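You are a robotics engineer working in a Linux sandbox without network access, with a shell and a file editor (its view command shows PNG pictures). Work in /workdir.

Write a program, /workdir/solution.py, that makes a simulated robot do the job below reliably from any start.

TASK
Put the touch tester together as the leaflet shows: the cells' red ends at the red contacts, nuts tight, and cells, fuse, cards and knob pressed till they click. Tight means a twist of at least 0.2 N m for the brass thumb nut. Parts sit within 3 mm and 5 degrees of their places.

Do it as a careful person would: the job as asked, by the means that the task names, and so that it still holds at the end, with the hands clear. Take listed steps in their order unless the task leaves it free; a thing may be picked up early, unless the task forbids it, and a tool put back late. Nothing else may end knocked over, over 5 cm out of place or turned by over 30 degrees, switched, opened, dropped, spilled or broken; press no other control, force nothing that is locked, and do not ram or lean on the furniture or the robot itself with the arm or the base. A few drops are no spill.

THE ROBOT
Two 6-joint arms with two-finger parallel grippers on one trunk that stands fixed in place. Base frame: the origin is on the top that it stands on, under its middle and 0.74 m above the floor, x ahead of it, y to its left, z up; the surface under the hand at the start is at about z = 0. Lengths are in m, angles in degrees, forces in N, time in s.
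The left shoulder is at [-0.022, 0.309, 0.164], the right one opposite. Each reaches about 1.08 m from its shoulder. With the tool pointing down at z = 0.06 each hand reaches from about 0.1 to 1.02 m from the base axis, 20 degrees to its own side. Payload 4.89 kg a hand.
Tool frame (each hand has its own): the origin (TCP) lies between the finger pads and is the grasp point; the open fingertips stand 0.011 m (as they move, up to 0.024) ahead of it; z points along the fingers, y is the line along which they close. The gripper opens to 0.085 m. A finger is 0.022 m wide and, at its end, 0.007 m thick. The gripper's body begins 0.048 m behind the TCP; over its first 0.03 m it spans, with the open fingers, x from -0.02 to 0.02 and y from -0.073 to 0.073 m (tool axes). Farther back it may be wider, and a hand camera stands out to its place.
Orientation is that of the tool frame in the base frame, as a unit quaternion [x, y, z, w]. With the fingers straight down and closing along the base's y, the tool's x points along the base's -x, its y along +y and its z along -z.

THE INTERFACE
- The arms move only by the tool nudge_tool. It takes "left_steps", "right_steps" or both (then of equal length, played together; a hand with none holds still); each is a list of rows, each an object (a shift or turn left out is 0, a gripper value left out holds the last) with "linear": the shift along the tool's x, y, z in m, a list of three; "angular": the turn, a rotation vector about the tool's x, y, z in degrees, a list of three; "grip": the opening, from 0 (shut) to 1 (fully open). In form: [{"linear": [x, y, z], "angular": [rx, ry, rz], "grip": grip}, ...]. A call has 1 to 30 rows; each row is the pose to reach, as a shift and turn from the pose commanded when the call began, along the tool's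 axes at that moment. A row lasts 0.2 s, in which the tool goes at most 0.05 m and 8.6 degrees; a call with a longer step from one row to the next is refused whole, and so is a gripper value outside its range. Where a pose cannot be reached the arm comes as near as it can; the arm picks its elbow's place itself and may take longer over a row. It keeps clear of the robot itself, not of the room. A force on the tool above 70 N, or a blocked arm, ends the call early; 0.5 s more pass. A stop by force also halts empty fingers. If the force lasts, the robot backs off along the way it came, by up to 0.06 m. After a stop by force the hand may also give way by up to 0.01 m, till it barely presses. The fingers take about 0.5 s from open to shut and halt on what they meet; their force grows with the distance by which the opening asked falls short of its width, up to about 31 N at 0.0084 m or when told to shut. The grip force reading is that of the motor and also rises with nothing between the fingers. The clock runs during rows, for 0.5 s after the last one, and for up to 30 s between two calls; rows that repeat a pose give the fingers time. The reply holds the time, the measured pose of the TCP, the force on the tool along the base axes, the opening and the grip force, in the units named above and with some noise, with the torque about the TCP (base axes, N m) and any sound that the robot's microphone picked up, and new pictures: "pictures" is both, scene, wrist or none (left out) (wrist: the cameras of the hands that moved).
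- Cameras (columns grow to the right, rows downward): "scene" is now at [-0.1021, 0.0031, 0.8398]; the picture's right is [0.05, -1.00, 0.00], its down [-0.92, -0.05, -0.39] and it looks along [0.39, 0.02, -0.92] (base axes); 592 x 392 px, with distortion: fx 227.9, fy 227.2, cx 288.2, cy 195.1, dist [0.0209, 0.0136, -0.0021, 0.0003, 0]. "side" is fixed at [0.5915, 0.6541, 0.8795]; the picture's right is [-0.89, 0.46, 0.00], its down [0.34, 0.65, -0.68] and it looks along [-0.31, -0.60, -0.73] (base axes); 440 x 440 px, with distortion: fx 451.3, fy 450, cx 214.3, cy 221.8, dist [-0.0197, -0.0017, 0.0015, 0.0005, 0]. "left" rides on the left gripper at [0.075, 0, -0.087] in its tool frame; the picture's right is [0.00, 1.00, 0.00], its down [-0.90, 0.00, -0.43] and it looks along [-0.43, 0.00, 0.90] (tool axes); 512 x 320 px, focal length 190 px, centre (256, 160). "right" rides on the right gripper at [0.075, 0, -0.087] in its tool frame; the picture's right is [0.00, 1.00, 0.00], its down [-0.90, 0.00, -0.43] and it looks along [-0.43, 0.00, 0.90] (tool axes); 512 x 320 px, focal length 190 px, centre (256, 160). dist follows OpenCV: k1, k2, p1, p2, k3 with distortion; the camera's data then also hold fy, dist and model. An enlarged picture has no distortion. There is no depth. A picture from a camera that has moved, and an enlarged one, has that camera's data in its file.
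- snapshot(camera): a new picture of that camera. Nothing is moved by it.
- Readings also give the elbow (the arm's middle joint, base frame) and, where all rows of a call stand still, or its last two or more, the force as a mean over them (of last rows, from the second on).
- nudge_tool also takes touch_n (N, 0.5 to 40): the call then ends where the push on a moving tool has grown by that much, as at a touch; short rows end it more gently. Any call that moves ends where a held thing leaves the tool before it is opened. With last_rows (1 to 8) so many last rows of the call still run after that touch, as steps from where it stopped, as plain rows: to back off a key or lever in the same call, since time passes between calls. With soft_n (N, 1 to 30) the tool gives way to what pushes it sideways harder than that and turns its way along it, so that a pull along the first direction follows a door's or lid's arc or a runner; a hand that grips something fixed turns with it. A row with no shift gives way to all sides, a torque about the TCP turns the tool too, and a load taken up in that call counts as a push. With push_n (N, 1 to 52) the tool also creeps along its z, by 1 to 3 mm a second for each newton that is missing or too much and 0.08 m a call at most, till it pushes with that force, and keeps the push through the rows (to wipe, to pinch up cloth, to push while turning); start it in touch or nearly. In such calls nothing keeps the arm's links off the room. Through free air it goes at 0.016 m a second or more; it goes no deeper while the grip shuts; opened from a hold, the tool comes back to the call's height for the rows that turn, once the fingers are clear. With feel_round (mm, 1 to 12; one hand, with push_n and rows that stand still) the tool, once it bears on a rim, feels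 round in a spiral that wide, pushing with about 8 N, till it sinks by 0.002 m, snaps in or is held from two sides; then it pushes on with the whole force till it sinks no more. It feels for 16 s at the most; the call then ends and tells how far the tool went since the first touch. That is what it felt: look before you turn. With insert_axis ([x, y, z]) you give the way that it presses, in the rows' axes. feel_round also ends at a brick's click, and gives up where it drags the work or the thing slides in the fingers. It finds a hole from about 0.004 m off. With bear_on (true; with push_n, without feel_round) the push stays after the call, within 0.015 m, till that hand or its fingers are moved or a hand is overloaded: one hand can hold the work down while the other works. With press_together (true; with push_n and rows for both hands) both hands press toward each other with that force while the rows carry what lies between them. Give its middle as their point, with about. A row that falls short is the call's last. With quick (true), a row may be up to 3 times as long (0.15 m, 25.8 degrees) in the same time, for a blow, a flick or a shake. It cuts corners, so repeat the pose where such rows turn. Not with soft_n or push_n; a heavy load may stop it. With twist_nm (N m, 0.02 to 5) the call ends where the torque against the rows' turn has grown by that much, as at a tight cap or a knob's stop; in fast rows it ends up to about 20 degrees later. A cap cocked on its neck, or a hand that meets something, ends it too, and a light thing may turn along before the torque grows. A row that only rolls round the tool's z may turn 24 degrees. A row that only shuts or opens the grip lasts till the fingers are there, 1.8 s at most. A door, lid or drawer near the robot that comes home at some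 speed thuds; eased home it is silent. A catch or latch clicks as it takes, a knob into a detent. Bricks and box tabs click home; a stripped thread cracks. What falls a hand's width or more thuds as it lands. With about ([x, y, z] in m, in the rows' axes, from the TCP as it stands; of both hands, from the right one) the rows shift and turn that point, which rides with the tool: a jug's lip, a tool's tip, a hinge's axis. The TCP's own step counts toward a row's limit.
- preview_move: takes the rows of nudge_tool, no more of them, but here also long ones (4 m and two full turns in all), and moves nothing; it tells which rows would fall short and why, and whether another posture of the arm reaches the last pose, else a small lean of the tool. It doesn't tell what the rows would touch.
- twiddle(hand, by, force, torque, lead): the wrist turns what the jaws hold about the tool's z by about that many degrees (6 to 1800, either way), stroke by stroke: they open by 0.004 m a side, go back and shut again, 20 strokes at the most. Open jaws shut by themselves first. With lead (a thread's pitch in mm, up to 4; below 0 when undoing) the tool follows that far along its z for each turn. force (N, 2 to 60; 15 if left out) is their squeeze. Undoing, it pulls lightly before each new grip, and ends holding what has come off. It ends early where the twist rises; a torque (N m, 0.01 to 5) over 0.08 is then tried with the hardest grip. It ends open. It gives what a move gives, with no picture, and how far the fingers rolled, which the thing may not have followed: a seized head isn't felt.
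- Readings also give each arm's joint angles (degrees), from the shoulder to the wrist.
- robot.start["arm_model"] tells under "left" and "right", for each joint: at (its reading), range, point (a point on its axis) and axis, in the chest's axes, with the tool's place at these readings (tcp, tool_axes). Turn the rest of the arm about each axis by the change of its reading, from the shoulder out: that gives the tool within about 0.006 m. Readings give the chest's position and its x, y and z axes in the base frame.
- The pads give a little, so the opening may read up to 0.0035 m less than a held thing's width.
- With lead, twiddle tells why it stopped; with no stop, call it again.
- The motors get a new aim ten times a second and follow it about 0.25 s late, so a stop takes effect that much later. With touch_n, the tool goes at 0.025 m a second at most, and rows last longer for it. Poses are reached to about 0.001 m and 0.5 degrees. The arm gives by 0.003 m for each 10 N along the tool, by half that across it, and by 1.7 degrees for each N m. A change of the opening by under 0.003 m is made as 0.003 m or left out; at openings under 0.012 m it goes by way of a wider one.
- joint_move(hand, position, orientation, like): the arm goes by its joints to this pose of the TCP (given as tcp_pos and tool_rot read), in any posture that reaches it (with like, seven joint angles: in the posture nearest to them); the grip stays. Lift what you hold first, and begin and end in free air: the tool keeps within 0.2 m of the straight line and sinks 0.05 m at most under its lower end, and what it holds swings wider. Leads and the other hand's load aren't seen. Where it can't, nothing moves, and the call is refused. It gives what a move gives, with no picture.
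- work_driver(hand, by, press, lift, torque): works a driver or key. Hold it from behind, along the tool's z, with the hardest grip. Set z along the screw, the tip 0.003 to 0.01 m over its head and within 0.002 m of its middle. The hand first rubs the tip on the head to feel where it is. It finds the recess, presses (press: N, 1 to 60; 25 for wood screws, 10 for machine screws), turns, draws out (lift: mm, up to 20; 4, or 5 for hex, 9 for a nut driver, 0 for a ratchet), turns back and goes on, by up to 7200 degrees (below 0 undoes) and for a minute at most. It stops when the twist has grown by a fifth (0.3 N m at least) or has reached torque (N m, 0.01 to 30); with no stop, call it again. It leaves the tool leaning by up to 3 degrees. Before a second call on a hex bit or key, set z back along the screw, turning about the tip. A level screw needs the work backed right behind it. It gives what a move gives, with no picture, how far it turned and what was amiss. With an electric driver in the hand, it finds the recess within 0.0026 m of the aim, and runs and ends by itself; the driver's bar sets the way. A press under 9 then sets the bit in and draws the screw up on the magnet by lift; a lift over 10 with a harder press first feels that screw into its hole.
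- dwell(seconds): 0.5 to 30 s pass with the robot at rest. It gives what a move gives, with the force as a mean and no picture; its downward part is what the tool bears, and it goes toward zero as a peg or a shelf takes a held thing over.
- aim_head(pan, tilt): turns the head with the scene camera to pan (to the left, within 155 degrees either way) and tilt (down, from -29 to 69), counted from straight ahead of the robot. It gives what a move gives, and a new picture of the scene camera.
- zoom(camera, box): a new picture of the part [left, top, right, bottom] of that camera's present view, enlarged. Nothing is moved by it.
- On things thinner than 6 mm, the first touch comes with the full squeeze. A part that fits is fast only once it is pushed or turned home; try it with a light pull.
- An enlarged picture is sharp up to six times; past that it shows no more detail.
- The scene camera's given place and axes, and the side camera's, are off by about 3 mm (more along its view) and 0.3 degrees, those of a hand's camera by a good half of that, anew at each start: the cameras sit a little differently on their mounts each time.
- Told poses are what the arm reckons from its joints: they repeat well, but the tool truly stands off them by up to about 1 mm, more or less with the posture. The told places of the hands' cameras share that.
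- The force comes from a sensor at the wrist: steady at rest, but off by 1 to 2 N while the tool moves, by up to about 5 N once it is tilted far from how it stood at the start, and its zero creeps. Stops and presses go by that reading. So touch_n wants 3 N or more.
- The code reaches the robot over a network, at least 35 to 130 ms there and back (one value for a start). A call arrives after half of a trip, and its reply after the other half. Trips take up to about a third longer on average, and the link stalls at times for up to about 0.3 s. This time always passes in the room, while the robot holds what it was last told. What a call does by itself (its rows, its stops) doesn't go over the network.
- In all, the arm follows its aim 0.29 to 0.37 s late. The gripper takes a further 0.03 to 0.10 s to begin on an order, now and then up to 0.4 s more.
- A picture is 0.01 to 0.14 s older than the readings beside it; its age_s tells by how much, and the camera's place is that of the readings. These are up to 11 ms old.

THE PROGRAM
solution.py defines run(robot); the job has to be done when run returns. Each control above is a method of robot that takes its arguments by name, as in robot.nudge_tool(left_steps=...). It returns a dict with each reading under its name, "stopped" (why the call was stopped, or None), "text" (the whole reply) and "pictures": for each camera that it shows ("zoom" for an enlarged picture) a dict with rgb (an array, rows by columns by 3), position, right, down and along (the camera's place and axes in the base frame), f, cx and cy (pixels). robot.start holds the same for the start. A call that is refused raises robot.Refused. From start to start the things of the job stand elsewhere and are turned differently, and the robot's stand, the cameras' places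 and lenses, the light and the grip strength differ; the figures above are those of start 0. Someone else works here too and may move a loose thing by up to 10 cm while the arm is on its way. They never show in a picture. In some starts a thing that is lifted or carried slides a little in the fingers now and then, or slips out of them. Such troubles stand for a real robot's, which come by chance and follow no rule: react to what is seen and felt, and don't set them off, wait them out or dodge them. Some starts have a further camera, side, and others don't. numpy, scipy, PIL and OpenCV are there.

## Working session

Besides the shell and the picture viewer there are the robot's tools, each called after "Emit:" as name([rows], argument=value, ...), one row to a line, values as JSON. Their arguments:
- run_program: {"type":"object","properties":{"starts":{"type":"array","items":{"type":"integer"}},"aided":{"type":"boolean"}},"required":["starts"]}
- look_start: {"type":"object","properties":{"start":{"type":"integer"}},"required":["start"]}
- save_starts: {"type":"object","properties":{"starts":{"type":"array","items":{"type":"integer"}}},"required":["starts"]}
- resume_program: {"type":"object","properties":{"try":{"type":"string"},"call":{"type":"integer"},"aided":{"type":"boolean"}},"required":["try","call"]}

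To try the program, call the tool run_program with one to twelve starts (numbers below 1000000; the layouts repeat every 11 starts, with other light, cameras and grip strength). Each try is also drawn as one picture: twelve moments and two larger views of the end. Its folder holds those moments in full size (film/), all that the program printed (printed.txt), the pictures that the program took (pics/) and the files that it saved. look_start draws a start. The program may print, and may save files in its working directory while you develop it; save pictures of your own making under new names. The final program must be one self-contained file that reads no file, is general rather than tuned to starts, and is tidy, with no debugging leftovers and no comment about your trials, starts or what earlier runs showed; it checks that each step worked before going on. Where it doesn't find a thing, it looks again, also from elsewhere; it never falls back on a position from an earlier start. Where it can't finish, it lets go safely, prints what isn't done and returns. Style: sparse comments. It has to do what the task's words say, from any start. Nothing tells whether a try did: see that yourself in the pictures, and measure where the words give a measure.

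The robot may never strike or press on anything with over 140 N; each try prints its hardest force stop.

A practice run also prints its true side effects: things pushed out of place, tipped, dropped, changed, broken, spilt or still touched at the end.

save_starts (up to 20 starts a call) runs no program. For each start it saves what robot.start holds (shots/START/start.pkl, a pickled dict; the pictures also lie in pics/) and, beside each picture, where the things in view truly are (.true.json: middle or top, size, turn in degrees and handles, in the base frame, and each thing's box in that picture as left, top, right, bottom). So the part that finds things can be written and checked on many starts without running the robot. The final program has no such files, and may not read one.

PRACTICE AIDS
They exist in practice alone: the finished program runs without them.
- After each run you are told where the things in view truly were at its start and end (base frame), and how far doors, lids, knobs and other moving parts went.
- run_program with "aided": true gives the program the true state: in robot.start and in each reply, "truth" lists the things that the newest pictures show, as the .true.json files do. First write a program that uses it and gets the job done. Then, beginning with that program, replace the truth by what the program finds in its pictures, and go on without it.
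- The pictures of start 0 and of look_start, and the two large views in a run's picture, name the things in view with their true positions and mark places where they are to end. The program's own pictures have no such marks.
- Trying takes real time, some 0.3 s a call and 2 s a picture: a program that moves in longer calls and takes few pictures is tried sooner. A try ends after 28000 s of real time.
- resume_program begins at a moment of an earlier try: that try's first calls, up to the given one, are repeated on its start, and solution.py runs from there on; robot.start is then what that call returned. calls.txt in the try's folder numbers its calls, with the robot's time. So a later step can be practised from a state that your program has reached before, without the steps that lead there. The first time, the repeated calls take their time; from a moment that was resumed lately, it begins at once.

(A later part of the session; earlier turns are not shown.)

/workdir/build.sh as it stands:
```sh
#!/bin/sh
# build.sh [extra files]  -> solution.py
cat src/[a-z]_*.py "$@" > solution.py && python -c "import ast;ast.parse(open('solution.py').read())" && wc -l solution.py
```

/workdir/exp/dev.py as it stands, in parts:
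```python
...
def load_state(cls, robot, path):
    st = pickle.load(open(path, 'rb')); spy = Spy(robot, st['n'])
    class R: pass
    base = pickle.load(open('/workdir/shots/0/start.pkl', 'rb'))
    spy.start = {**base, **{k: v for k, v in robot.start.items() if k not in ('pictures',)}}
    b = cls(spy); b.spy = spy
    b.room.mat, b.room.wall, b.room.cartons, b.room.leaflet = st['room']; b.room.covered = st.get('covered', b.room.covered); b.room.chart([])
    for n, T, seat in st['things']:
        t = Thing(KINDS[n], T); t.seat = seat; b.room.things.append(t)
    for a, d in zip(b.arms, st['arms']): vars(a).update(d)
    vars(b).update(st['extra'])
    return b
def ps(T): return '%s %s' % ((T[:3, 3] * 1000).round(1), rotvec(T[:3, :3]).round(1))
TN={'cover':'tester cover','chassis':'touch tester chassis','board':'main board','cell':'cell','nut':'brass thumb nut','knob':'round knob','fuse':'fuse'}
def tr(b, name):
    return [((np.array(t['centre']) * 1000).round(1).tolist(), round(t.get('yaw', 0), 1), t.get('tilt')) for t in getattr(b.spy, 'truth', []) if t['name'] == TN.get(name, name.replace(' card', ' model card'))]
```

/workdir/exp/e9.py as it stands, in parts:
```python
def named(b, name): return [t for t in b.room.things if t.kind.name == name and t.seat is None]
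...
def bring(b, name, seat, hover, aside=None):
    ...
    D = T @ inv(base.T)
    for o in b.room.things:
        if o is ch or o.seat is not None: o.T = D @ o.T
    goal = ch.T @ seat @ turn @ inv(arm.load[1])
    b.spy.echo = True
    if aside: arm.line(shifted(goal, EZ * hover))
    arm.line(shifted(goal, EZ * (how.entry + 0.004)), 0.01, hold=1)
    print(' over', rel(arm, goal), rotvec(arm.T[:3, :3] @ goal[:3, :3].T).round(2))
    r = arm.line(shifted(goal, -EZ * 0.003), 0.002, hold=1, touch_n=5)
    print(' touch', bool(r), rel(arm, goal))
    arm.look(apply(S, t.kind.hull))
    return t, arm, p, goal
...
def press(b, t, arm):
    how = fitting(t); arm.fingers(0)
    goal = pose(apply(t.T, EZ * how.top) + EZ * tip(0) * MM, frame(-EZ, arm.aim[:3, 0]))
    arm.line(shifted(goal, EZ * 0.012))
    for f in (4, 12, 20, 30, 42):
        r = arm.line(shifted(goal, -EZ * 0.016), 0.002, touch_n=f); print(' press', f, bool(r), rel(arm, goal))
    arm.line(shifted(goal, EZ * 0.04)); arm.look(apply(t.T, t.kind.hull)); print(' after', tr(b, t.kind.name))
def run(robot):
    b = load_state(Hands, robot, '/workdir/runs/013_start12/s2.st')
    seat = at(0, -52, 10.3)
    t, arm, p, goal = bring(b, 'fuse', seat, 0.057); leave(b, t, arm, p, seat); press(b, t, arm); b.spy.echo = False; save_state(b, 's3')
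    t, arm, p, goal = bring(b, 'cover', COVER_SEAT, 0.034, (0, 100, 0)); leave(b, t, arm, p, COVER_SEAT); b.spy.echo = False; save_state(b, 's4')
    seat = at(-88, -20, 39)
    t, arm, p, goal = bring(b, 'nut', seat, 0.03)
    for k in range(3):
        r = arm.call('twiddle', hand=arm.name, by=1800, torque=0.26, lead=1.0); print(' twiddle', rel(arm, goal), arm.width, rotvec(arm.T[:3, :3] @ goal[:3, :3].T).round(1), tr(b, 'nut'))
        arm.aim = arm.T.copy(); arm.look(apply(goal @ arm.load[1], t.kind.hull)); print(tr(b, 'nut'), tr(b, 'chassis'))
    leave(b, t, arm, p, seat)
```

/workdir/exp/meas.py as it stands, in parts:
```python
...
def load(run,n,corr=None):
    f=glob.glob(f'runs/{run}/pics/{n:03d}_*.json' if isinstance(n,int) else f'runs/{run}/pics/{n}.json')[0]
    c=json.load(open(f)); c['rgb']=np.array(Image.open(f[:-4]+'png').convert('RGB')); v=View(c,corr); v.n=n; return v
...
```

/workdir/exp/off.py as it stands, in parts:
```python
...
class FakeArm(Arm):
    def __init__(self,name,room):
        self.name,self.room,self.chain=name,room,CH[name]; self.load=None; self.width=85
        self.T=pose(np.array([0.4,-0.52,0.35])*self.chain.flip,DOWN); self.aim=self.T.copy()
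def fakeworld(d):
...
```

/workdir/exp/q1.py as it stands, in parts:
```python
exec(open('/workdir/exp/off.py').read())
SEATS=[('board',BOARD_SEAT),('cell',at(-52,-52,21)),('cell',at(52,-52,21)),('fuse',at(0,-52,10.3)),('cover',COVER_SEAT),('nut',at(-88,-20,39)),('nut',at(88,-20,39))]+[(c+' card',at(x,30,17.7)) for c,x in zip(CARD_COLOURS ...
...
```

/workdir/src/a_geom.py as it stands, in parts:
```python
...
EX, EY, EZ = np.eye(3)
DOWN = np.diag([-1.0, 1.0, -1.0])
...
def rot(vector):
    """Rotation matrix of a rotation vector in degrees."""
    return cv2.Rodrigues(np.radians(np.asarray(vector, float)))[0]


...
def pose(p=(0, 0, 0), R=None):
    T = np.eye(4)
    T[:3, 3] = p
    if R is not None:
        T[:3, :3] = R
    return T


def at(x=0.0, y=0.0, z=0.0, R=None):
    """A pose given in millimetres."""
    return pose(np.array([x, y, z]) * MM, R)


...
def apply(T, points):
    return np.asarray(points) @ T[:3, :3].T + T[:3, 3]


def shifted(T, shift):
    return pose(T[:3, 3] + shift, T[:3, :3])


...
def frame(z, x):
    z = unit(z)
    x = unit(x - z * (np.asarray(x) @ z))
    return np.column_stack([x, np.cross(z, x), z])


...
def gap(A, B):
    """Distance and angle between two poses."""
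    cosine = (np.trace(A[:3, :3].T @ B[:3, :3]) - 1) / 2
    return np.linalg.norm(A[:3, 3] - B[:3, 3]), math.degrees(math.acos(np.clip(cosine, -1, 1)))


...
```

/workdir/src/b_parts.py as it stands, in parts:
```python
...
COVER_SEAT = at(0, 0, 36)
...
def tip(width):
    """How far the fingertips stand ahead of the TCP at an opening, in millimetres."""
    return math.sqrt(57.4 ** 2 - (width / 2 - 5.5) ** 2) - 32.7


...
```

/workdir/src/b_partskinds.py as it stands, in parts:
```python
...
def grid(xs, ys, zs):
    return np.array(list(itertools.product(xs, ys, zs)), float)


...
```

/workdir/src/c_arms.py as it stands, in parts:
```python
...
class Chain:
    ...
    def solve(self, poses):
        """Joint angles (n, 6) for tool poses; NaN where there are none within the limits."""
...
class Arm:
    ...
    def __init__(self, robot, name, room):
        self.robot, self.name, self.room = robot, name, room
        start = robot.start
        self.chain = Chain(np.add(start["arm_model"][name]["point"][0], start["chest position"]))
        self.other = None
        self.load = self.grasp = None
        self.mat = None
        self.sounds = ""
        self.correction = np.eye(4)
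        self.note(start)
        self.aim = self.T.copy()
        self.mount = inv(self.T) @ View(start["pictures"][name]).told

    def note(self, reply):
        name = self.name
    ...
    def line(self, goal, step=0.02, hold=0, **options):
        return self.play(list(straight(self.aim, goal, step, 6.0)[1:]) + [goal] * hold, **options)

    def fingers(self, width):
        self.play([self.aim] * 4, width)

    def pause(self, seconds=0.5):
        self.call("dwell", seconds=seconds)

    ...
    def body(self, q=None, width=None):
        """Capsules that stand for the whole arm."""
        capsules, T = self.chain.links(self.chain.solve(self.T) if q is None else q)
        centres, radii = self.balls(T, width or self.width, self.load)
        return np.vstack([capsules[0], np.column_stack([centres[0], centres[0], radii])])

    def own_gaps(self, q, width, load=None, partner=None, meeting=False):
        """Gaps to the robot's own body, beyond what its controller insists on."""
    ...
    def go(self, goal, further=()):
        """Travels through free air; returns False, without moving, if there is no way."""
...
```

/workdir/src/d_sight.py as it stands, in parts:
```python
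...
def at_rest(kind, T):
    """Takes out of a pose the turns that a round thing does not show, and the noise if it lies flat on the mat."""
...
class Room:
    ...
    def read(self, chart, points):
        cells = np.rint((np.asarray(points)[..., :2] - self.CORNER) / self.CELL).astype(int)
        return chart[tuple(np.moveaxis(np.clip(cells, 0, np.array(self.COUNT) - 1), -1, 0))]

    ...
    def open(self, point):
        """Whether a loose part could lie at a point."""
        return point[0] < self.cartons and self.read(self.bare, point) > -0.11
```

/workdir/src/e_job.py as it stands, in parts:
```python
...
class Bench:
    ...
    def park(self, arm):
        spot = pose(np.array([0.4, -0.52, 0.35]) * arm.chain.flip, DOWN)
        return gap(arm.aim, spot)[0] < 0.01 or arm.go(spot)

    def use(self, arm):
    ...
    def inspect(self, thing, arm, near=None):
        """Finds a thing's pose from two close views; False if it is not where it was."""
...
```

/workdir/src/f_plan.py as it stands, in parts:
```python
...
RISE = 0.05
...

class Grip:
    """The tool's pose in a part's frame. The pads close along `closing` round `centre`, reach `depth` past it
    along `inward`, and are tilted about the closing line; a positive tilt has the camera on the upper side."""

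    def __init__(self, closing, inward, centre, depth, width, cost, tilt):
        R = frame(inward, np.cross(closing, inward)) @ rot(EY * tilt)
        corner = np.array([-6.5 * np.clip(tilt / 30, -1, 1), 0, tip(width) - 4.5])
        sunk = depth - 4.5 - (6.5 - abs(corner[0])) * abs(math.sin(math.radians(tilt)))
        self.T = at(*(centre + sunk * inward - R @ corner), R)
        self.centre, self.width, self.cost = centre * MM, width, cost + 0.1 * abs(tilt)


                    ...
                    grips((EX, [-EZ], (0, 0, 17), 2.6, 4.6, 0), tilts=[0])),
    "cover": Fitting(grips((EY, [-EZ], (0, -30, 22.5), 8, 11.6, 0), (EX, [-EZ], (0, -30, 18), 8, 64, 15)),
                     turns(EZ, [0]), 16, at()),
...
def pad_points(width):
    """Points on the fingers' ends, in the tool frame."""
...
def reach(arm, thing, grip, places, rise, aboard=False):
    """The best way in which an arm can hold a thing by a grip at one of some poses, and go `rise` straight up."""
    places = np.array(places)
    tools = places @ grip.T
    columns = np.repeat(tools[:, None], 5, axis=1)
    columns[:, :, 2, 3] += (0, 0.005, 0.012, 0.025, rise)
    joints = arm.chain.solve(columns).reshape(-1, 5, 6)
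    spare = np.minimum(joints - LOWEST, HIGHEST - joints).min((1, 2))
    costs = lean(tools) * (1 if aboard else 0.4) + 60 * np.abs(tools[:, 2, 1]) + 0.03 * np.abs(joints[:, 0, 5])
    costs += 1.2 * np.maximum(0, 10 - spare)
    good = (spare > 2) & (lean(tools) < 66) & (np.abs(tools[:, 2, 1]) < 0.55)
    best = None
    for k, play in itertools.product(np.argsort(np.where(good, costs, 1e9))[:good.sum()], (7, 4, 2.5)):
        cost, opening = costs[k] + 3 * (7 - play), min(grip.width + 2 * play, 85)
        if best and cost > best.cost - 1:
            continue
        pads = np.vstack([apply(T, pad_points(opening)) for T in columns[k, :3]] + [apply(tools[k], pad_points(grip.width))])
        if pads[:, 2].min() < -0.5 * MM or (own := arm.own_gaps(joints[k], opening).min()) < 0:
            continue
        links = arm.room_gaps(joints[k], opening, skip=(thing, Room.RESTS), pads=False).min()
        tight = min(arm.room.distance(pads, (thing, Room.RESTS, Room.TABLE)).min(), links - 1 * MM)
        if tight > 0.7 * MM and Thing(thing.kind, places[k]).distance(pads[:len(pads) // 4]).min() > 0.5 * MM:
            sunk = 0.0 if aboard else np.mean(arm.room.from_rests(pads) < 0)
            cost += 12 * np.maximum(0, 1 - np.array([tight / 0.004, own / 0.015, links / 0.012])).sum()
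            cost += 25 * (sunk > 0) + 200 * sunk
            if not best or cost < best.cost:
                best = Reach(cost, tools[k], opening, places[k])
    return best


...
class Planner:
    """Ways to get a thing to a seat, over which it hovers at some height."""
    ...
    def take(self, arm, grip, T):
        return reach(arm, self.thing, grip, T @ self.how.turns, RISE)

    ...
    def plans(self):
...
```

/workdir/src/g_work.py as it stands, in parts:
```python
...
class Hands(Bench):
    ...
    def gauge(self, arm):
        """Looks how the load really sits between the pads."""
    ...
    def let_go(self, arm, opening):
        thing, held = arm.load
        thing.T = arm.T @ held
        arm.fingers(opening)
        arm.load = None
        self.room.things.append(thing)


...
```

```bash
cd /workdir && python - <<'E'
p='/workdir/src/c_arms.py'; s=open(p).read()
s=s.replace('''        self.aim = self.T.copy()
        self.mount =''','''        self.aim = self.T.copy()
        self.home = pose(np.array([0.4, -0.52, 0.35]) * self.chain.flip, DOWN)
        self.at_home = self.body(self.chain.solve(self.home), 85)
        self.mount =''')
open(p,'w').write(s)
p='/workdir/src/e_job.py'; s=open(p).read()
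s=s.replace('''        spot = pose(np.array([0.4, -0.52, 0.35]) * arm.chain.flip, DOWN)
        return gap(arm.aim, spot)[0] < 0.01 or arm.go(spot)
''','''        return gap(arm.aim, arm.home)[0] < 0.01 or arm.go(arm.home)
''')
open(p,'w').write(s)
p='/workdir/src/f_plan.py'; s=open(p).read()
s=s.replace("arm.own_gaps(joints[k], opening).min()","arm.own_gaps(joints[k], opening, None, arm.other.at_home).min()")
open(p,'w').write(s)
p='/workdir/exp/off.py'; s=open(p).read()
s=s.replace("DOWN); self.aim=self.T.copy()","DOWN); self.aim=self.T.copy(); self.home=self.T.copy(); self.at_home=self.body()")
open(p,'w').write(s)
E
./build.sh exp/dev.py exp/e9.py
```

```text
1764 solution.py
```

Emit:
resume_program(try="013_start12", call=171, aided=true)

```text
start 12: the program crashed; ended at 246 s after 3 calls; force stops 0; side effects: none; picture: runs/016_start12/film.png
truly, at the start (base frame, m): touch tester chassis middle [0.218, 0.006, 0.026], turned -18.0 degrees; main board middle [0.04, -0.215, 0.028], turned -3.0 degrees; tester cover middle [0.219, 0.249, 0.014], turned -88.0 degrees; cell middle [0.288, -0.458, 0.009], turned -126.0 degrees; cell middle [0.345, -0.406, 0.009], turned 40.0 degrees; fuse middle [0.362, -0.248, 0.003], turned 127.0 degrees; brass thumb nut middle [0.289, 0.418, 0.007], turned -91.0 degrees; brass thumb nut middle [0.24, 0.515, 0.007], turned -4.0 degrees; round knob middle [0.349, 0.426, 0.008], turned -157.0 degrees; red model card middle [0.247, -0.183, 0.026], turned -87.0 degrees; blue model card middle [0.252, -0.279, 0.026], turned -87.0 degrees; yellow model card middle [0.25, -0.247, 0.026], turned -87.0 degrees; white model card middle [0.246, -0.152, 0.026], turned -87.0 degrees; tester leaflet middle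 [0.514, 0.011, 0.133], turned -104.0 degrees; sealed cragfil carton middle [0.567, -0.435, 0.052], turned -93.0 degrees; sealed cragfil carton middle [0.573, -0.56, 0.052], turned -88.0 degrees
truly, at the end (base frame, m): touch tester chassis middle [0.218, 0.006, 0.026], turned -18.0 degrees; main board middle [0.227, 0.034, 0.034], turned -18.0 degrees; tester cover middle [0.219, 0.249, 0.014], turned -88.0 degrees; cell middle [0.251, -0.059, 0.021], turned -18.0 degrees; cell middle [0.152, -0.028, 0.021], turned -18.0 degrees; fuse middle [0.362, -0.248, 0.003], turned 127.0 degrees; brass thumb nut middle [0.289, 0.418, 0.007], turned -91.0 degrees; brass thumb nut middle [0.24, 0.515, 0.007], turned -4.0 degrees; round knob middle [0.349, 0.426, 0.008], turned -157.0 degrees; red model card middle [0.247, -0.183, 0.026], turned -87.0 degrees; blue model card middle [0.252, -0.279, 0.026], turned -87.0 degrees; yellow model card middle [0.25, -0.247, 0.026], turned -87.0 degrees; white model card middle [0.246, -0.152, 0.026], turned -87.0 degrees; sealed cragfil carton middle [0.573, -0.56, 0.052], turned -88.0 degrees; sealed cragfil carton middle [0.567, -0.435, 0.052], turned -93.0 degrees; sealed ampelvo carton middle [0.565, 0.565, 0.051], turned -90.0 degrees
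Traceback (most recent call last):
  File "solution.py", line 1757, in run
    t, arm, p, goal = bring(b, 'fuse', seat, 0.057); leave(b, t, arm, p, seat); press(b, t, arm); b.spy.echo = False; save_state(b, 's3')
                      ~~~~~^^^^^^^^^^^^^^^^^^^^^^^^
  File "solution.py", line 1711, in bring
    print(name, 'inspect', b.inspect(t, p.arm, shifted(p.take.T, EZ * RISE)), ps(t.T), tr(b, name))
                           ~~~~~~~~~^^^^^^^^^^^^^^^^^^^^^^^^^^^^^^^^^^^^^^^^
  File "solution.py", line 1302, in inspect
    self.use(arm)
    ~~~~~~~~^^^^^
  File "solution.py", line 1256, in use
    self.park(arm.other)
    ~~~~~~~~~^^^^^^^^^^^
  File "solution.py", line 1252, in park
    return gap(arm.aim, arm.home)[0] < 0.01 or arm.go(arm.home)
                                               ~~~~~~^^^^^^^^^^
  File "solution.py", line 832, in go
    raise Setback(f"the {self.name} arm was stopped on its way: {stopped}")
<run_path>.Setback: the right arm was stopped on its way: fell short
```

```bash
cd /workdir && python - <<'E'
p='/workdir/exp/dev.py'; s=open(p).read()
s=s.replace("    for a, d in zip(b.arms, st['arms']): vars(a).update(d)\n","    for a, d in zip(b.arms, st['arms']):\n        vars(a).update(d)\n        if gap(a.aim, a.T)[0] > 0.0015: a.aim = a.T.copy()\n")
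open(p,'w').write(s)
E
./build.sh exp/dev.py exp/e9.py
```

```text
1766 solution.py
```

Emit:
resume_program(try="013_start12", call=171, aided=true)

```text
start 12: the program crashed; ended at 324 s after 55 calls; force stops 0; side effects: touch fuse is still touched; picture: runs/017_start12/film.png
truly, at the start (base frame, m): touch tester chassis middle [0.218, 0.006, 0.026], turned -18.0 degrees; main board middle [0.04, -0.215, 0.028], turned -3.0 degrees; tester cover middle [0.219, 0.249, 0.014], turned -88.0 degrees; cell middle [0.288, -0.458, 0.009], turned -126.0 degrees; cell middle [0.345, -0.406, 0.009], turned 40.0 degrees; fuse middle [0.362, -0.248, 0.003], turned 127.0 degrees; brass thumb nut middle [0.289, 0.418, 0.007], turned -91.0 degrees; brass thumb nut middle [0.24, 0.515, 0.007], turned -4.0 degrees; round knob middle [0.349, 0.426, 0.008], turned -157.0 degrees; red model card middle [0.247, -0.183, 0.026], turned -87.0 degrees; blue model card middle [0.252, -0.279, 0.026], turned -87.0 degrees; yellow model card middle [0.25, -0.247, 0.026], turned -87.0 degrees; white model card middle [0.246, -0.152, 0.026], turned -87.0 degrees; tester leaflet middle [0.514, 0.011, 0.133], turned -104.0 degrees; sealed cragfil carton middle [0.567, -0.435, 0.052], turned -93.0 degrees; sealed cragfil carton middle [0.573, -0.56, 0.052], turned -88.0 degrees
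truly, at the end (base frame, m): touch tester chassis middle [0.218, 0.006, 0.026], turned -18.0 degrees; main board middle [0.227, 0.034, 0.034], turned -18.0 degrees; tester cover middle [0.219, 0.249, 0.014], turned -88.0 degrees; cell middle [0.251, -0.059, 0.021], turned -18.0 degrees; cell middle [0.152, -0.028, 0.021], turned -18.0 degrees; fuse middle [0.202, -0.044, 0.02], turned 162.0 degrees; brass thumb nut middle [0.289, 0.418, 0.007], turned -91.0 degrees; brass thumb nut middle [0.24, 0.515, 0.007], turned -4.0 degrees; round knob middle [0.349, 0.426, 0.008], turned -157.0 degrees; red model card middle [0.247, -0.183, 0.026], turned -87.0 degrees; blue model card middle [0.252, -0.279, 0.026], turned -87.0 degrees; yellow model card middle [0.25, -0.247, 0.026], turned -87.0 degrees; white model card middle [0.246, -0.152, 0.026], turned -87.0 degrees; slotted card holder middle [0.249, -0.215, 0.009], turned -87.0 degrees; ribbed board rest middle [0.087, -0.229, 0.007], turned -85.0 degrees; tester leaflet middle [0.514, 0.011, 0.133], turned -104.0 degrees
fuse inspect True [ 354.7 -240.5    5. ] [ 41.3  83.4 -42.6] [([362.0, -248.0, 3.0], 127.0, 90)]
 plan left 38 lean 1.0 0.0 w 19 True False
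 width 18.7 held-nominal [-0.1  0.  -0.1] [ 0.  0. -0.] F [ 0.1 -1.  -0.9]
 gauge 0.8 [-0.8 -0.1  0.5] [-0.1 -0.2  0. ]
 passed 5.199999999999999 held-nominal [-0.   0.   0.2] [ 0.  -0.1 -0. ]
 gauge 0.46 [ 0.1 -0.2  0.4] [ 0.   0.5 -0.1] at [201.4 -44.3  76.7] [([201.0, -44.0, 76.0], 162.0, 2)]
 unit 0.65 [ 0.3  0.2 -0. ] [-0.  -0.  -0.2]
 over [-0.53 -0.12 11.55] F [1.1 0.6 0.3] [-0.1   0.36  0.16]
 touch True [-0.73 -0.72  7.25] F [ 1.2 -0.1  0.4]
 after [([201.0, -44.0, 27.0], 162.0, 2)] [202.1 -43.4  20.6]
 press 4 True [0.51 0.3  5.65] F [ 0.3  0.4 -0.4]
 press 12 True [0.41 0.4  4.45] F [ 0.8  0.1 -0.4]
  [224] nudge_tool | heard: snap
 press 20 True [0.21 0.7  2.15] F [ 1.5  1.3 -0.8]
 press 30 True [ 1.01 -0.   -0.85] F [0.5 0.9 2.3]
refused nudge_tool 42 is not a number from 0.5 to 40
Traceback (most recent call last):
  File "solution.py", line 1759, in run
    t, arm, p, goal = bring(b, 'fuse', seat, 0.057); leave(b, t, arm, p, seat); press(b, t, arm); b.spy.echo = False; save_state(b, 's3')
                                                                                ~~~~~^^^^^^^^^^^
  File "solution.py", line 1754, in press
    r = arm.line(shifted(goal, -EZ * 0.016), 0.002, touch_n=f); print(' press', f, bool(r), rel(arm, goal))
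  File "solution.py", line 698, in line
    return self.play(list(straight(self.aim, goal, step, 6.0)[1:]) + [goal] * hold, **options)
           ~~~~~~~~~^^^^^^^^^^^^^^^^^^^^^^^^^^^^^^^^^^^^^^^^^^^^^^^^^^^^^^^^^^^^^^^^^^^^^^^^^^
  File "solution.py", line 689, in play
    reply = self.call("nudge_tool", **{self.name + "_steps": self.rows(part, width)}, **options)
  File "solution.py", line 670, in call
    reply = getattr(self.robot, tool)(**arguments)
  File "solution.py", line 1666, in g
    try: r = f(**k)
             ~^^^^^
Refused: 42 is not a number from 0.5 to 40
```

```bash
cd /workdir && sed -i 's/for f in (4, 12, 20, 30, 42):/for f in (4, 40, 40):/; s/hold=1, touch_n=5)/hold=1, touch_n=10)/; s/at(0, -52, 10.3)/at(0, -52, 10)/' exp/e9.py && ./build.sh exp/dev.py exp/e9.py
```

```text
1766 solution.py
```

Emit:
resume_program(try="013_start12", call=171, aided=true)

```text
start 12: the program crashed; ended at 348 s after 76 calls; force stops 0; side effects: none; picture: runs/018_start12/film.png
truly, at the start (base frame, m): touch tester chassis middle [0.218, 0.006, 0.026], turned -18.0 degrees; main board middle [0.04, -0.215, 0.028], turned -3.0 degrees; tester cover middle [0.219, 0.249, 0.014], turned -88.0 degrees; cell middle [0.288, -0.458, 0.009], turned -126.0 degrees; cell middle [0.345, -0.406, 0.009], turned 40.0 degrees; fuse middle [0.362, -0.248, 0.003], turned 127.0 degrees; brass thumb nut middle [0.289, 0.418, 0.007], turned -91.0 degrees; brass thumb nut middle [0.24, 0.515, 0.007], turned -4.0 degrees; round knob middle [0.349, 0.426, 0.008], turned -157.0 degrees; red model card middle [0.247, -0.183, 0.026], turned -87.0 degrees; blue model card middle [0.252, -0.279, 0.026], turned -87.0 degrees; yellow model card middle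 [0.25, -0.247, 0.026], turned -87.0 degrees; white model card middle [0.246, -0.152, 0.026], turned -87.0 degrees; tester leaflet middle [0.514, 0.011, 0.133], turned -104.0 degrees; sealed cragfil carton middle [0.567, -0.435, 0.052], turned -93.0 degrees; sealed cragfil carton middle [0.573, -0.56, 0.052], turned -88.0 degrees
truly, at the end (base frame, m): touch tester chassis middle [0.218, 0.006, 0.026], turned -18.0 degrees; main board middle [0.227, 0.034, 0.034], turned -18.0 degrees; tester cover middle [0.217, 0.249, 0.014], turned -88.0 degrees; cell middle [0.251, -0.06, 0.021], turned -18.0 degrees; cell middle [0.152, -0.028, 0.021], turned -18.0 degrees; brass thumb nut middle [0.289, 0.418, 0.007], turned -91.0 degrees; brass thumb nut middle [0.24, 0.515, 0.007], turned -4.0 degrees; round knob middle [0.349, 0.426, 0.008], turned -157.0 degrees; red model card middle [0.247, -0.183, 0.026], turned -87.0 degrees; blue model card middle [0.252, -0.279, 0.026], turned -87.0 degrees; yellow model card middle [0.25, -0.247, 0.026], turned -87.0 degrees; white model card middle [0.246, -0.152, 0.026], turned -87.0 degrees; sealed cragfil carton middle [0.573, -0.56, 0.052], turned -88.0 degrees; sealed cragfil carton middle [0.567, -0.435, 0.052], turned -93.0 degrees; sealed ampelvo carton middle [0.561, 0.31, 0.051], turned -92.0 degrees; tester leaflet middle [0.514, 0.011, 0.133], turned -104.0 degrees
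fuse inspect True [ 354.8 -240.4    4.7] [ 41.2  83.1 -42.7] [([362.0, -248.0, 3.0], 127.0, 90)]
 plan left 39 lean 1.0 0.0 w 19 True False
 width 18.7 held-nominal [0.7 0.  0. ] [ 0.  0. -0.] F [-0.2 -0.9 -1.4]
 gauge 0.84 [-0.2 -0.1  0.5] [-0.1  0.2 -0. ]
 passed 5.199999999999999 held-nominal [-0.1  0.  -0.2] [ 0.  0. -0.]
 gauge 0.64 [-0.1 -0.2  0.4] [ 0.1  1.3 -0.1] at [202.5 -44.3  75.9] [([202.0, -44.0, 76.0], 162.0, 2)]
 unit 0.65 [0.1 0.4 0.1] [-0.  -0.  -0.2]
 over [-0.25 -0.14 10.86] F [0.9 0.5 0.1] [-0.53  0.28  0.01]
 touch True [-0.25 -0.44  6.56] F [ 0.5  0.7 -0.2]
 after [([202.0, -44.0, 26.0], 162.0, 1)] [202.  -43.2  20.4]
 press 4 True [0.53 0.72 5.06] F [1.4 0.4 0.2]
  [223] nudge_tool | heard: snap
 press 40 True [ 1.13  0.52 -0.04] F [1.3 0.2 2.4]
 press 40 True [ 0.33 -0.08  0.26] F [1.3 1.5 3.1]
 after [([202.0, -44.0, 21.0], 162.0, 1)]
== saved s3 call 226
cover inspect True [218.7 249.8   0. ] [  0.   -0.  -88.4] [([219.0, 249.0, 14.0], -88.0, 0)]
 plan left 38 lean 20.0 20.0 w 11.6 False False
  [247] nudge_tool | stopped in row 5 (left hand): the held thing left the tool; the commanded pose is now the measured one
 width 0.0 held-nominal [-0.2  0.   0.4] [ 0.  -0.1  0. ] F [-0.2 -0.5 -0.6]
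Traceback (most recent call last):
  File "solution.py", line 1760, in run
    t, arm, p, goal = bring(b, 'cover', COVER_SEAT, 0.034, (0, 100, 0)); leave(b, t, arm, p, COVER_SEAT); b.spy.echo = False; save_state(b, 's4')
                      ~~~~~^^^^^^^^^^^^^^^^^^^^^^^^^^^^^^^^^^^^^^^^^^^^
  File "solution.py", line 1724, in bring
    assert arm.go(shifted(top, ch.T[:3, :3] @ aside * MM) if aside else top)
           ~~~~~~^^^^^^^^^^^^^^^^^^^^^^^^^^^^^^^^^^^^^^^^^^^^^^^^^^^^^^^^^^^
AssertionError
```

```bash
cd /workdir && tail -12 runs/018_start12/calls.txt; ls runs/018_start12/pics | tail -14 | tr '\n' ' '; ls runs/018_start12/film
```

```text
236 337.6 s zoom
237 339.7 s nudge_tool
238 339.8 s preview_move
239 341.5 s nudge_tool
240 341.6 s zoom
241 341.7 s zoom
242 341.7 s zoom
243 341.8 s zoom
244 342.9 s nudge_tool
245 345.2 s nudge_tool
246 346.9 s nudge_tool
247 348.4 s nudge_tool
259_zoom.json 259_zoom.png 265_zoom.json 265_zoom.png 269_zoom.json 269_zoom.png 274_zoom.json 274_zoom.png 275_zoom.json 275_zoom.png 276_zoom.json 276_zoom.png 277_zoom.json 277_zoom.png 00_239s.png
01_253s.png
02_253s.png
03_271s.png
04_286s.png
05_286s.png
06_302s.png
07_302s.png
08_321s.png
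09_340s.png
10_340s.png
11_348s.png
```

```bash
cd /workdir && python - <<'E'
from PIL import Image
import numpy as np
d='runs/018_start12/'
t=[np.array(Image.open(d+f'pics/{n}_zoom.png').convert('RGB')) for n in (274,275,276,277)]
a=Image.fromarray(np.vstack([np.hstack(t[:2]),np.hstack(t[2:])]))
b=Image.open(d+'film/11_348s.png').convert('RGB'); print(b.size)
b=b.resize((int(b.size[0]*640/b.size[1]),640))
o=Image.new('RGB',(1024+b.size[0],640)); o.paste(a,(0,0)); o.paste(b,(1024,0)); o.save('v/m.png')
E
```

```text
(640, 400)
```

View /workdir/v/m.png

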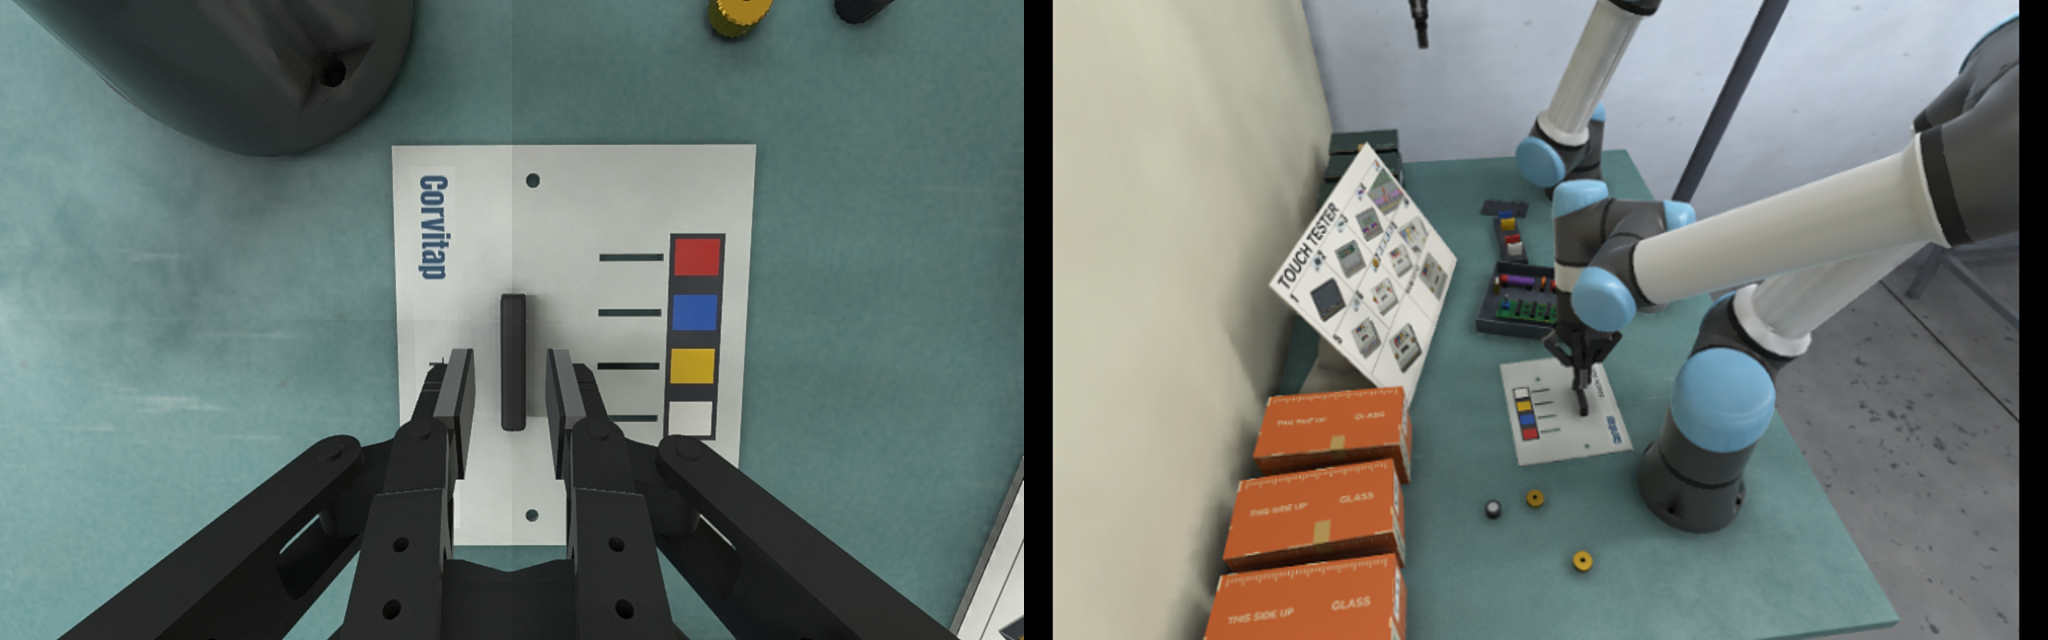

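```bash
cd /workdir && python - <<'E'
s=open('exp/e9.py').read()
s=s[:s.index("def run(robot)")]
open('exp/e9lib.py','w').write(s)
E
cat > exp/e10.py <<'E'
def run(robot):
    b = load_state(Hands, robot, '/workdir/runs/018_start12/s3.st')
    ch = named(b, 'chassis')[0]; t = named(b, 'cover')[0]
    for k in range(3):
        t.T = at_rest(t.kind, t.T)
        p = Planner(b.arms, t, ch.T @ COVER_SEAT, 0.034).plans()[0]; arm = p.arm
        arm.fingers(p.take.opening); b.inspect(t, arm, shifted(p.take.T, EZ * RISE))
        p = Planner(b.arms, t, ch.T @ COVER_SEAT, 0.034).plans()[0]
        b.take(arm, t, p.grip, p.take); arm.pause()
        print(k, 'width', arm.width, arm.force, b.spy.last['left_moment'], b.spy.last['left_gripper_force'])
        if arm.width > 5:
            s = b.gauge(arm); print(' gauge', round(s, 2), ps(arm.load[1] @ arm.grasp.T), tr(b, 'cover'))
            arm.line(shifted(arm.aim, -EZ * 0.052), 0.004, touch_n=5)
        b.let_go(arm, 25); arm.line(shifted(arm.aim, EZ * 0.05)); t.T[2, 3] = 0
E
./build.sh exp/dev.py exp/e9lib.py exp/e10.py
```

```text
1769 solution.py
```

Emit:
resume_program(try="018_start12", call=226, aided=true)

```text
start 12: the program ran to its end; ended at 408 s after 83 calls; force stops 0; side effects: none; picture: runs/019_start12/film.png
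truly, at the start (base frame, m): touch tester chassis middle [0.218, 0.006, 0.026], turned -18.0 degrees; main board middle [0.04, -0.215, 0.028], turned -3.0 degrees; tester cover middle [0.219, 0.249, 0.014], turned -88.0 degrees; cell middle [0.288, -0.458, 0.009], turned -126.0 degrees; cell middle [0.345, -0.406, 0.009], turned 40.0 degrees; fuse middle [0.362, -0.248, 0.003], turned 127.0 degrees; brass thumb nut middle [0.289, 0.418, 0.007], turned -91.0 degrees; brass thumb nut middle [0.24, 0.515, 0.007], turned -4.0 degrees; round knob middle [0.349, 0.426, 0.008], turned -157.0 degrees; red model card middle [0.247, -0.183, 0.026], turned -87.0 degrees; blue model card middle [0.252, -0.279, 0.026], turned -87.0 degrees; yellow model card middle [0.25, -0.247, 0.026], turned -87.0 degrees; white model card middle [0.246, -0.152, 0.026], turned -87.0 degrees; tester leaflet middle [0.514, 0.011, 0.133], turned -104.0 degrees; sealed cragfil carton middle [0.567, -0.435, 0.052], turned -93.0 degrees; sealed cragfil carton middle [0.573, -0.56, 0.052], turned -88.0 degrees
truly, at the end (base frame, m): touch tester chassis middle [0.218, 0.006, 0.026], turned -18.0 degrees; main board middle [0.227, 0.034, 0.034], turned -18.0 degrees; tester cover middle [0.218, 0.239, 0.014], turned -90.0 degrees; cell middle [0.251, -0.06, 0.021], turned -18.0 degrees; cell middle [0.152, -0.028, 0.021], turned -18.0 degrees; brass thumb nut middle [0.289, 0.418, 0.007], turned -91.0 degrees; brass thumb nut middle [0.24, 0.515, 0.007], turned -4.0 degrees; round knob middle [0.349, 0.426, 0.008], turned -157.0 degrees; red model card middle [0.247, -0.183, 0.026], turned -87.0 degrees; blue model card middle [0.252, -0.279, 0.026], turned -87.0 degrees; yellow model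 card middle [0.25, -0.247, 0.026], turned -87.0 degrees; white model card middle [0.246, -0.152, 0.026], turned -87.0 degrees; sealed cragfil carton middle [0.573, -0.56, 0.052], turned -88.0 degrees; sealed cragfil carton middle [0.567, -0.435, 0.052], turned -93.0 degrees; sealed ampelvo carton middle [0.561, 0.31, 0.051], turned -92.0 degrees; tester leaflet middle [0.514, 0.011, 0.133], turned -104.0 degrees
0 width 12.0 [ 3.01 -1.84 -4.41] [-0.04, -0.27, -0.29] 38.1
 gauge 0.53 [ 5.5 -0.2  1.8] [-1.  -8.2  0.1] [([219.0, 248.0, 65.0], -89.0, 9)]
1 width 12.0 [ 0.41 -0.33 -2.75] [0.08, 0.04, 0.01] 37.9
 gauge 0.54 [ 4.6 -0.   1.5] [-0.2 -6.3  0.1] [([218.0, 244.0, 65.0], -89.0, 6)]
2 width 12.0 [ 1.15 -1.25 -3.62] [0.09, -0.1, -0.12] 37.6
 gauge 0.53 [ 4.4 -0.2  0.9] [-0.7 -6.4  0.1] [([217.0, 244.0, 64.0], -90.0, 7)]
```

```bash
cd /workdir && ls runs/019_start12/film; sed -n 227,256p runs/019_start12/calls.txt | tr '\n' ';'; ls runs/019_start12/pics | grep png | tr '\n' ' '
```

```text
00_239s.png
01_253s.png
02_271s.png
03_286s.png
04_302s.png
05_321s.png
06_321s.png
07_339s.png
08_359s.png
09_381s.png
10_402s.png
11_408s.png
227 326.9 s nudge_tool;228 327.0 s preview_move;229 330.9 s nudge_tool;230 332.0 s nudge_tool;231 332.2 s preview_move;232 335.3 s nudge_tool;233 335.4 s zoom;234 335.6 s preview_move;235 337.7 s nudge_tool;236 338.8 s nudge_tool;237 338.9 s zoom;238 341.1 s nudge_tool;239 341.1 s preview_move;240 342.9 s nudge_tool;241 342.9 s zoom;242 343.0 s zoom;243 343.1 s zoom;244 343.2 s zoom;245 344.3 s nudge_tool;246 346.8 s nudge_tool;247 348.5 s nudge_tool;248 350.6 s nudge_tool;249 351.7 s dwell;250 351.8 s zoom;251 351.9 s zoom;252 351.9 s zoom;253 352.0 s zoom;254 353.4 s nudge_tool;255 355.2 s nudge_tool;256 356.5 s nudge_tool;260_zoom.png 267_zoom.png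 272_zoom.png 276_zoom.png 277_zoom.png 278_zoom.png 279_zoom.png 285_zoom.png 286_zoom.png 287_zoom.png 288_zoom.png 296_zoom.png 300_zoom.png 304_zoom.png 305_zoom.png 306_zoom.png 307_zoom.png 313_zoom.png 314_zoom.png 315_zoom.png 316_zoom.png 324_zoom.png 327_zoom.png 331_zoom.png 332_zoom.png 333_zoom.png 334_zoom.png 341_zoom.png 342_zoom.png 343_zoom.png 344_zoom.png 
```

View /workdir/runs/019_start12/film.png

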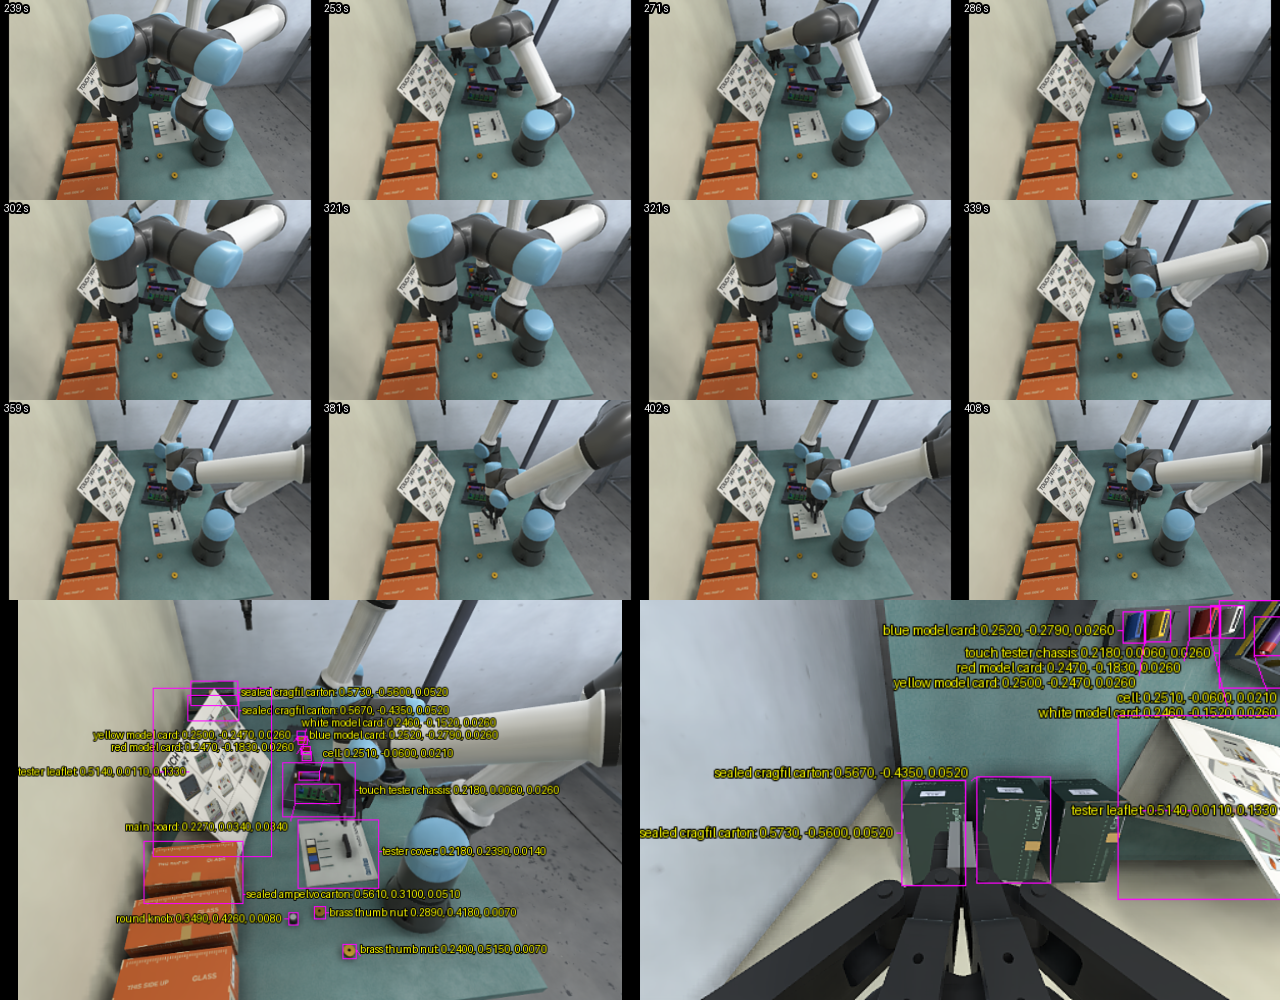

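```bash
cd /workdir && python - <<'E'
p='/workdir/src/f_plan.py'; s=open(p).read()
a=s.index("        R = frame(inward, np.cross"); b=s.index("        self.centre, self.width")
s=s[:a]+'''        level = frame(inward, np.cross(closing, inward))
        pad = PAD @ rot(EY * tilt).T
        pad[:, 2] += depth - pad[:, 2].max()
        section = pad[np.abs(pad[:, 2]) < 0.6, 0]
        pad[:, 0] -= (section.min() + section.max()) / 2
        R = level @ rot(EY * tilt)
        self.T = at(*(centre + level @ pad[0] - R[:, 2] * tip(width)), R)
'''+s[b:]
s=s.replace('''

class Grip:''','''PAD = np.array([p for p in grid([0, *np.arange(-11, 11.1, 0.5)], [0], np.arange(0, -37.5, -0.5))
                if math.hypot(max(abs(p[0]) - 6.5, 0), max(p[2] + 4.5, 0)) < 4.6])


class Grip:''',1)
s=s.replace("(EY, [-EZ], (0, -30, 22.5), 8, 11.6, 0), (EX, [-EZ], (0, -30, 18), 8, 64, 15)","(EY, [-EZ], (0, -30, 22.5), 17, 11.6, 0), (EX, [-EZ], (0, -30, 18), 12.5, 64, 40)")
open(p,'w').write(s)
E
python - <<'E'
exec(open('/workdir/exp/off.py').read())
for t in (0,10,-20,38,60):
    g=Grip(EY,-EZ,np.array([0,0,0.]),6,18,0,t); p=apply(g.T,pad_points(18))*1000
    s=p[np.abs(p[:,2])<1.5,0]; print(t,p[:,2].min().round(2),s.min().round(1),s.max().round(1),g.T[:3,3].round(4))
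E
./build.sh exp/dev.py exp/e9lib.py exp/e10.py
```

```text
0 -6.0 -11.0 11.0 [0.     0.     0.0186]
10 -5.91 -11.1 6.9 [0.0032 0.     0.0194]
-20 -6.04 -6.3 11.1 [-0.0059  0.      0.0195]
38 -6.11 -9.2 8.2 [0.0086 0.     0.0182]
60 -5.98 -8.6 8.2 [0.011  0.     0.0141]
1774 solution.py
```

Emit:
resume_program(try="018_start12", call=226, aided=true)

```text
start 12: the program ran to its end; ended at 408 s after 82 calls; force stops 0; side effects: none; picture: runs/020_start12/film.png
truly, at the start (base frame, m): touch tester chassis middle [0.218, 0.006, 0.026], turned -18.0 degrees; main board middle [0.04, -0.215, 0.028], turned -3.0 degrees; tester cover middle [0.219, 0.249, 0.014], turned -88.0 degrees; cell middle [0.288, -0.458, 0.009], turned -126.0 degrees; cell middle [0.345, -0.406, 0.009], turned 40.0 degrees; fuse middle [0.362, -0.248, 0.003], turned 127.0 degrees; brass thumb nut middle [0.289, 0.418, 0.007], turned -91.0 degrees; brass thumb nut middle [0.24, 0.515, 0.007], turned -4.0 degrees; round knob middle [0.349, 0.426, 0.008], turned -157.0 degrees; red model card middle [0.247, -0.183, 0.026], turned -87.0 degrees; blue model card middle [0.252, -0.279, 0.026], turned -87.0 degrees; yellow model card middle [0.25, -0.247, 0.026], turned -87.0 degrees; white model card middle [0.246, -0.152, 0.026], turned -87.0 degrees; tester leaflet middle [0.514, 0.011, 0.133], turned -104.0 degrees; sealed cragfil carton middle [0.567, -0.435, 0.052], turned -93.0 degrees; sealed cragfil carton middle [0.573, -0.56, 0.052], turned -88.0 degrees
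truly, at the end (base frame, m): touch tester chassis middle [0.218, 0.006, 0.026], turned -18.0 degrees; main board middle [0.227, 0.034, 0.034], turned -18.0 degrees; tester cover middle [0.218, 0.238, 0.014], turned -92.0 degrees; cell middle [0.251, -0.06, 0.021], turned -18.0 degrees; cell middle [0.152, -0.028, 0.021], turned -18.0 degrees; brass thumb nut middle [0.289, 0.418, 0.007], turned -91.0 degrees; brass thumb nut middle [0.24, 0.515, 0.007], turned -4.0 degrees; round knob middle [0.349, 0.426, 0.008], turned -157.0 degrees; red model card middle [0.247, -0.183, 0.026], turned -87.0 degrees; blue model card middle [0.252, -0.279, 0.026], turned -87.0 degrees; yellow model card middle [0.25, -0.247, 0.026], turned -87.0 degrees; white model card middle [0.246, -0.152, 0.026], turned -87.0 degrees; sealed cragfil carton middle [0.573, -0.56, 0.052], turned -88.0 degrees; sealed cragfil carton middle [0.567, -0.435, 0.052], turned -93.0 degrees; sealed ampelvo carton middle [0.561, 0.31, 0.051], turned -92.0 degrees; tester leaflet middle [0.514, 0.011, 0.133], turned -104.0 degrees
0 width 12.0 [ 1.62 -0.88 -6.2 ] [-0.21, -0.29, -0.19] 38.1
 gauge 0.17 [-0.8 -0.1  1. ] [-0.4 -0.4 -0.4] [([219.0, 249.0, 64.0], -89.0, 9)]
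1 width 12.0 [ 1.25  0.99 -8.28] [-0.34, -0.29, -0.18] 37.6
 gauge 0.53 [ 4.1 -0.1  0.5] [-1.  -7.  -0.4] [([218.0, 248.0, 64.0], -89.0, 8)]
2 width 12.0 [ 3.49 -0.97 -5.45] [-0.24, -0.36, -0.41] 38.0
 gauge 0.53 [ 3.5 -0.1  0.9] [-1.  -6.5 -0.2] [([218.0, 245.0, 65.0], -89.0, 7)]
```

```bash
cd /workdir && ls runs/020_start12/pics | grep png | tr '\n' ' ' && python - <<'E'
from PIL import Image
import numpy as np,glob
d='runs/020_start12/'
fs=sorted(glob.glob(d+'pics/*.png'))[7:11]
t=[np.array(Image.open(f).convert('RGB')) for f in fs]
a=np.vstack([np.hstack(t[:2]),np.hstack(t[2:])])
Image.fromarray((255*(a/255)**0.6).astype(np.uint8)).save('v/m.png')
E
```

```text
261_zoom.png 269_zoom.png 272_zoom.png 277_zoom.png 278_zoom.png 279_zoom.png 280_zoom.png 286_zoom.png 287_zoom.png 288_zoom.png 289_zoom.png 297_zoom.png 300_zoom.png 304_zoom.png 305_zoom.png 306_zoom.png 307_zoom.png 313_zoom.png 314_zoom.png 315_zoom.png 316_zoom.png 324_zoom.png 327_zoom.png 331_zoom.png 332_zoom.png 333_zoom.png 334_zoom.png 341_zoom.png 342_zoom.png 343_zoom.png 344_zoom.png 
```

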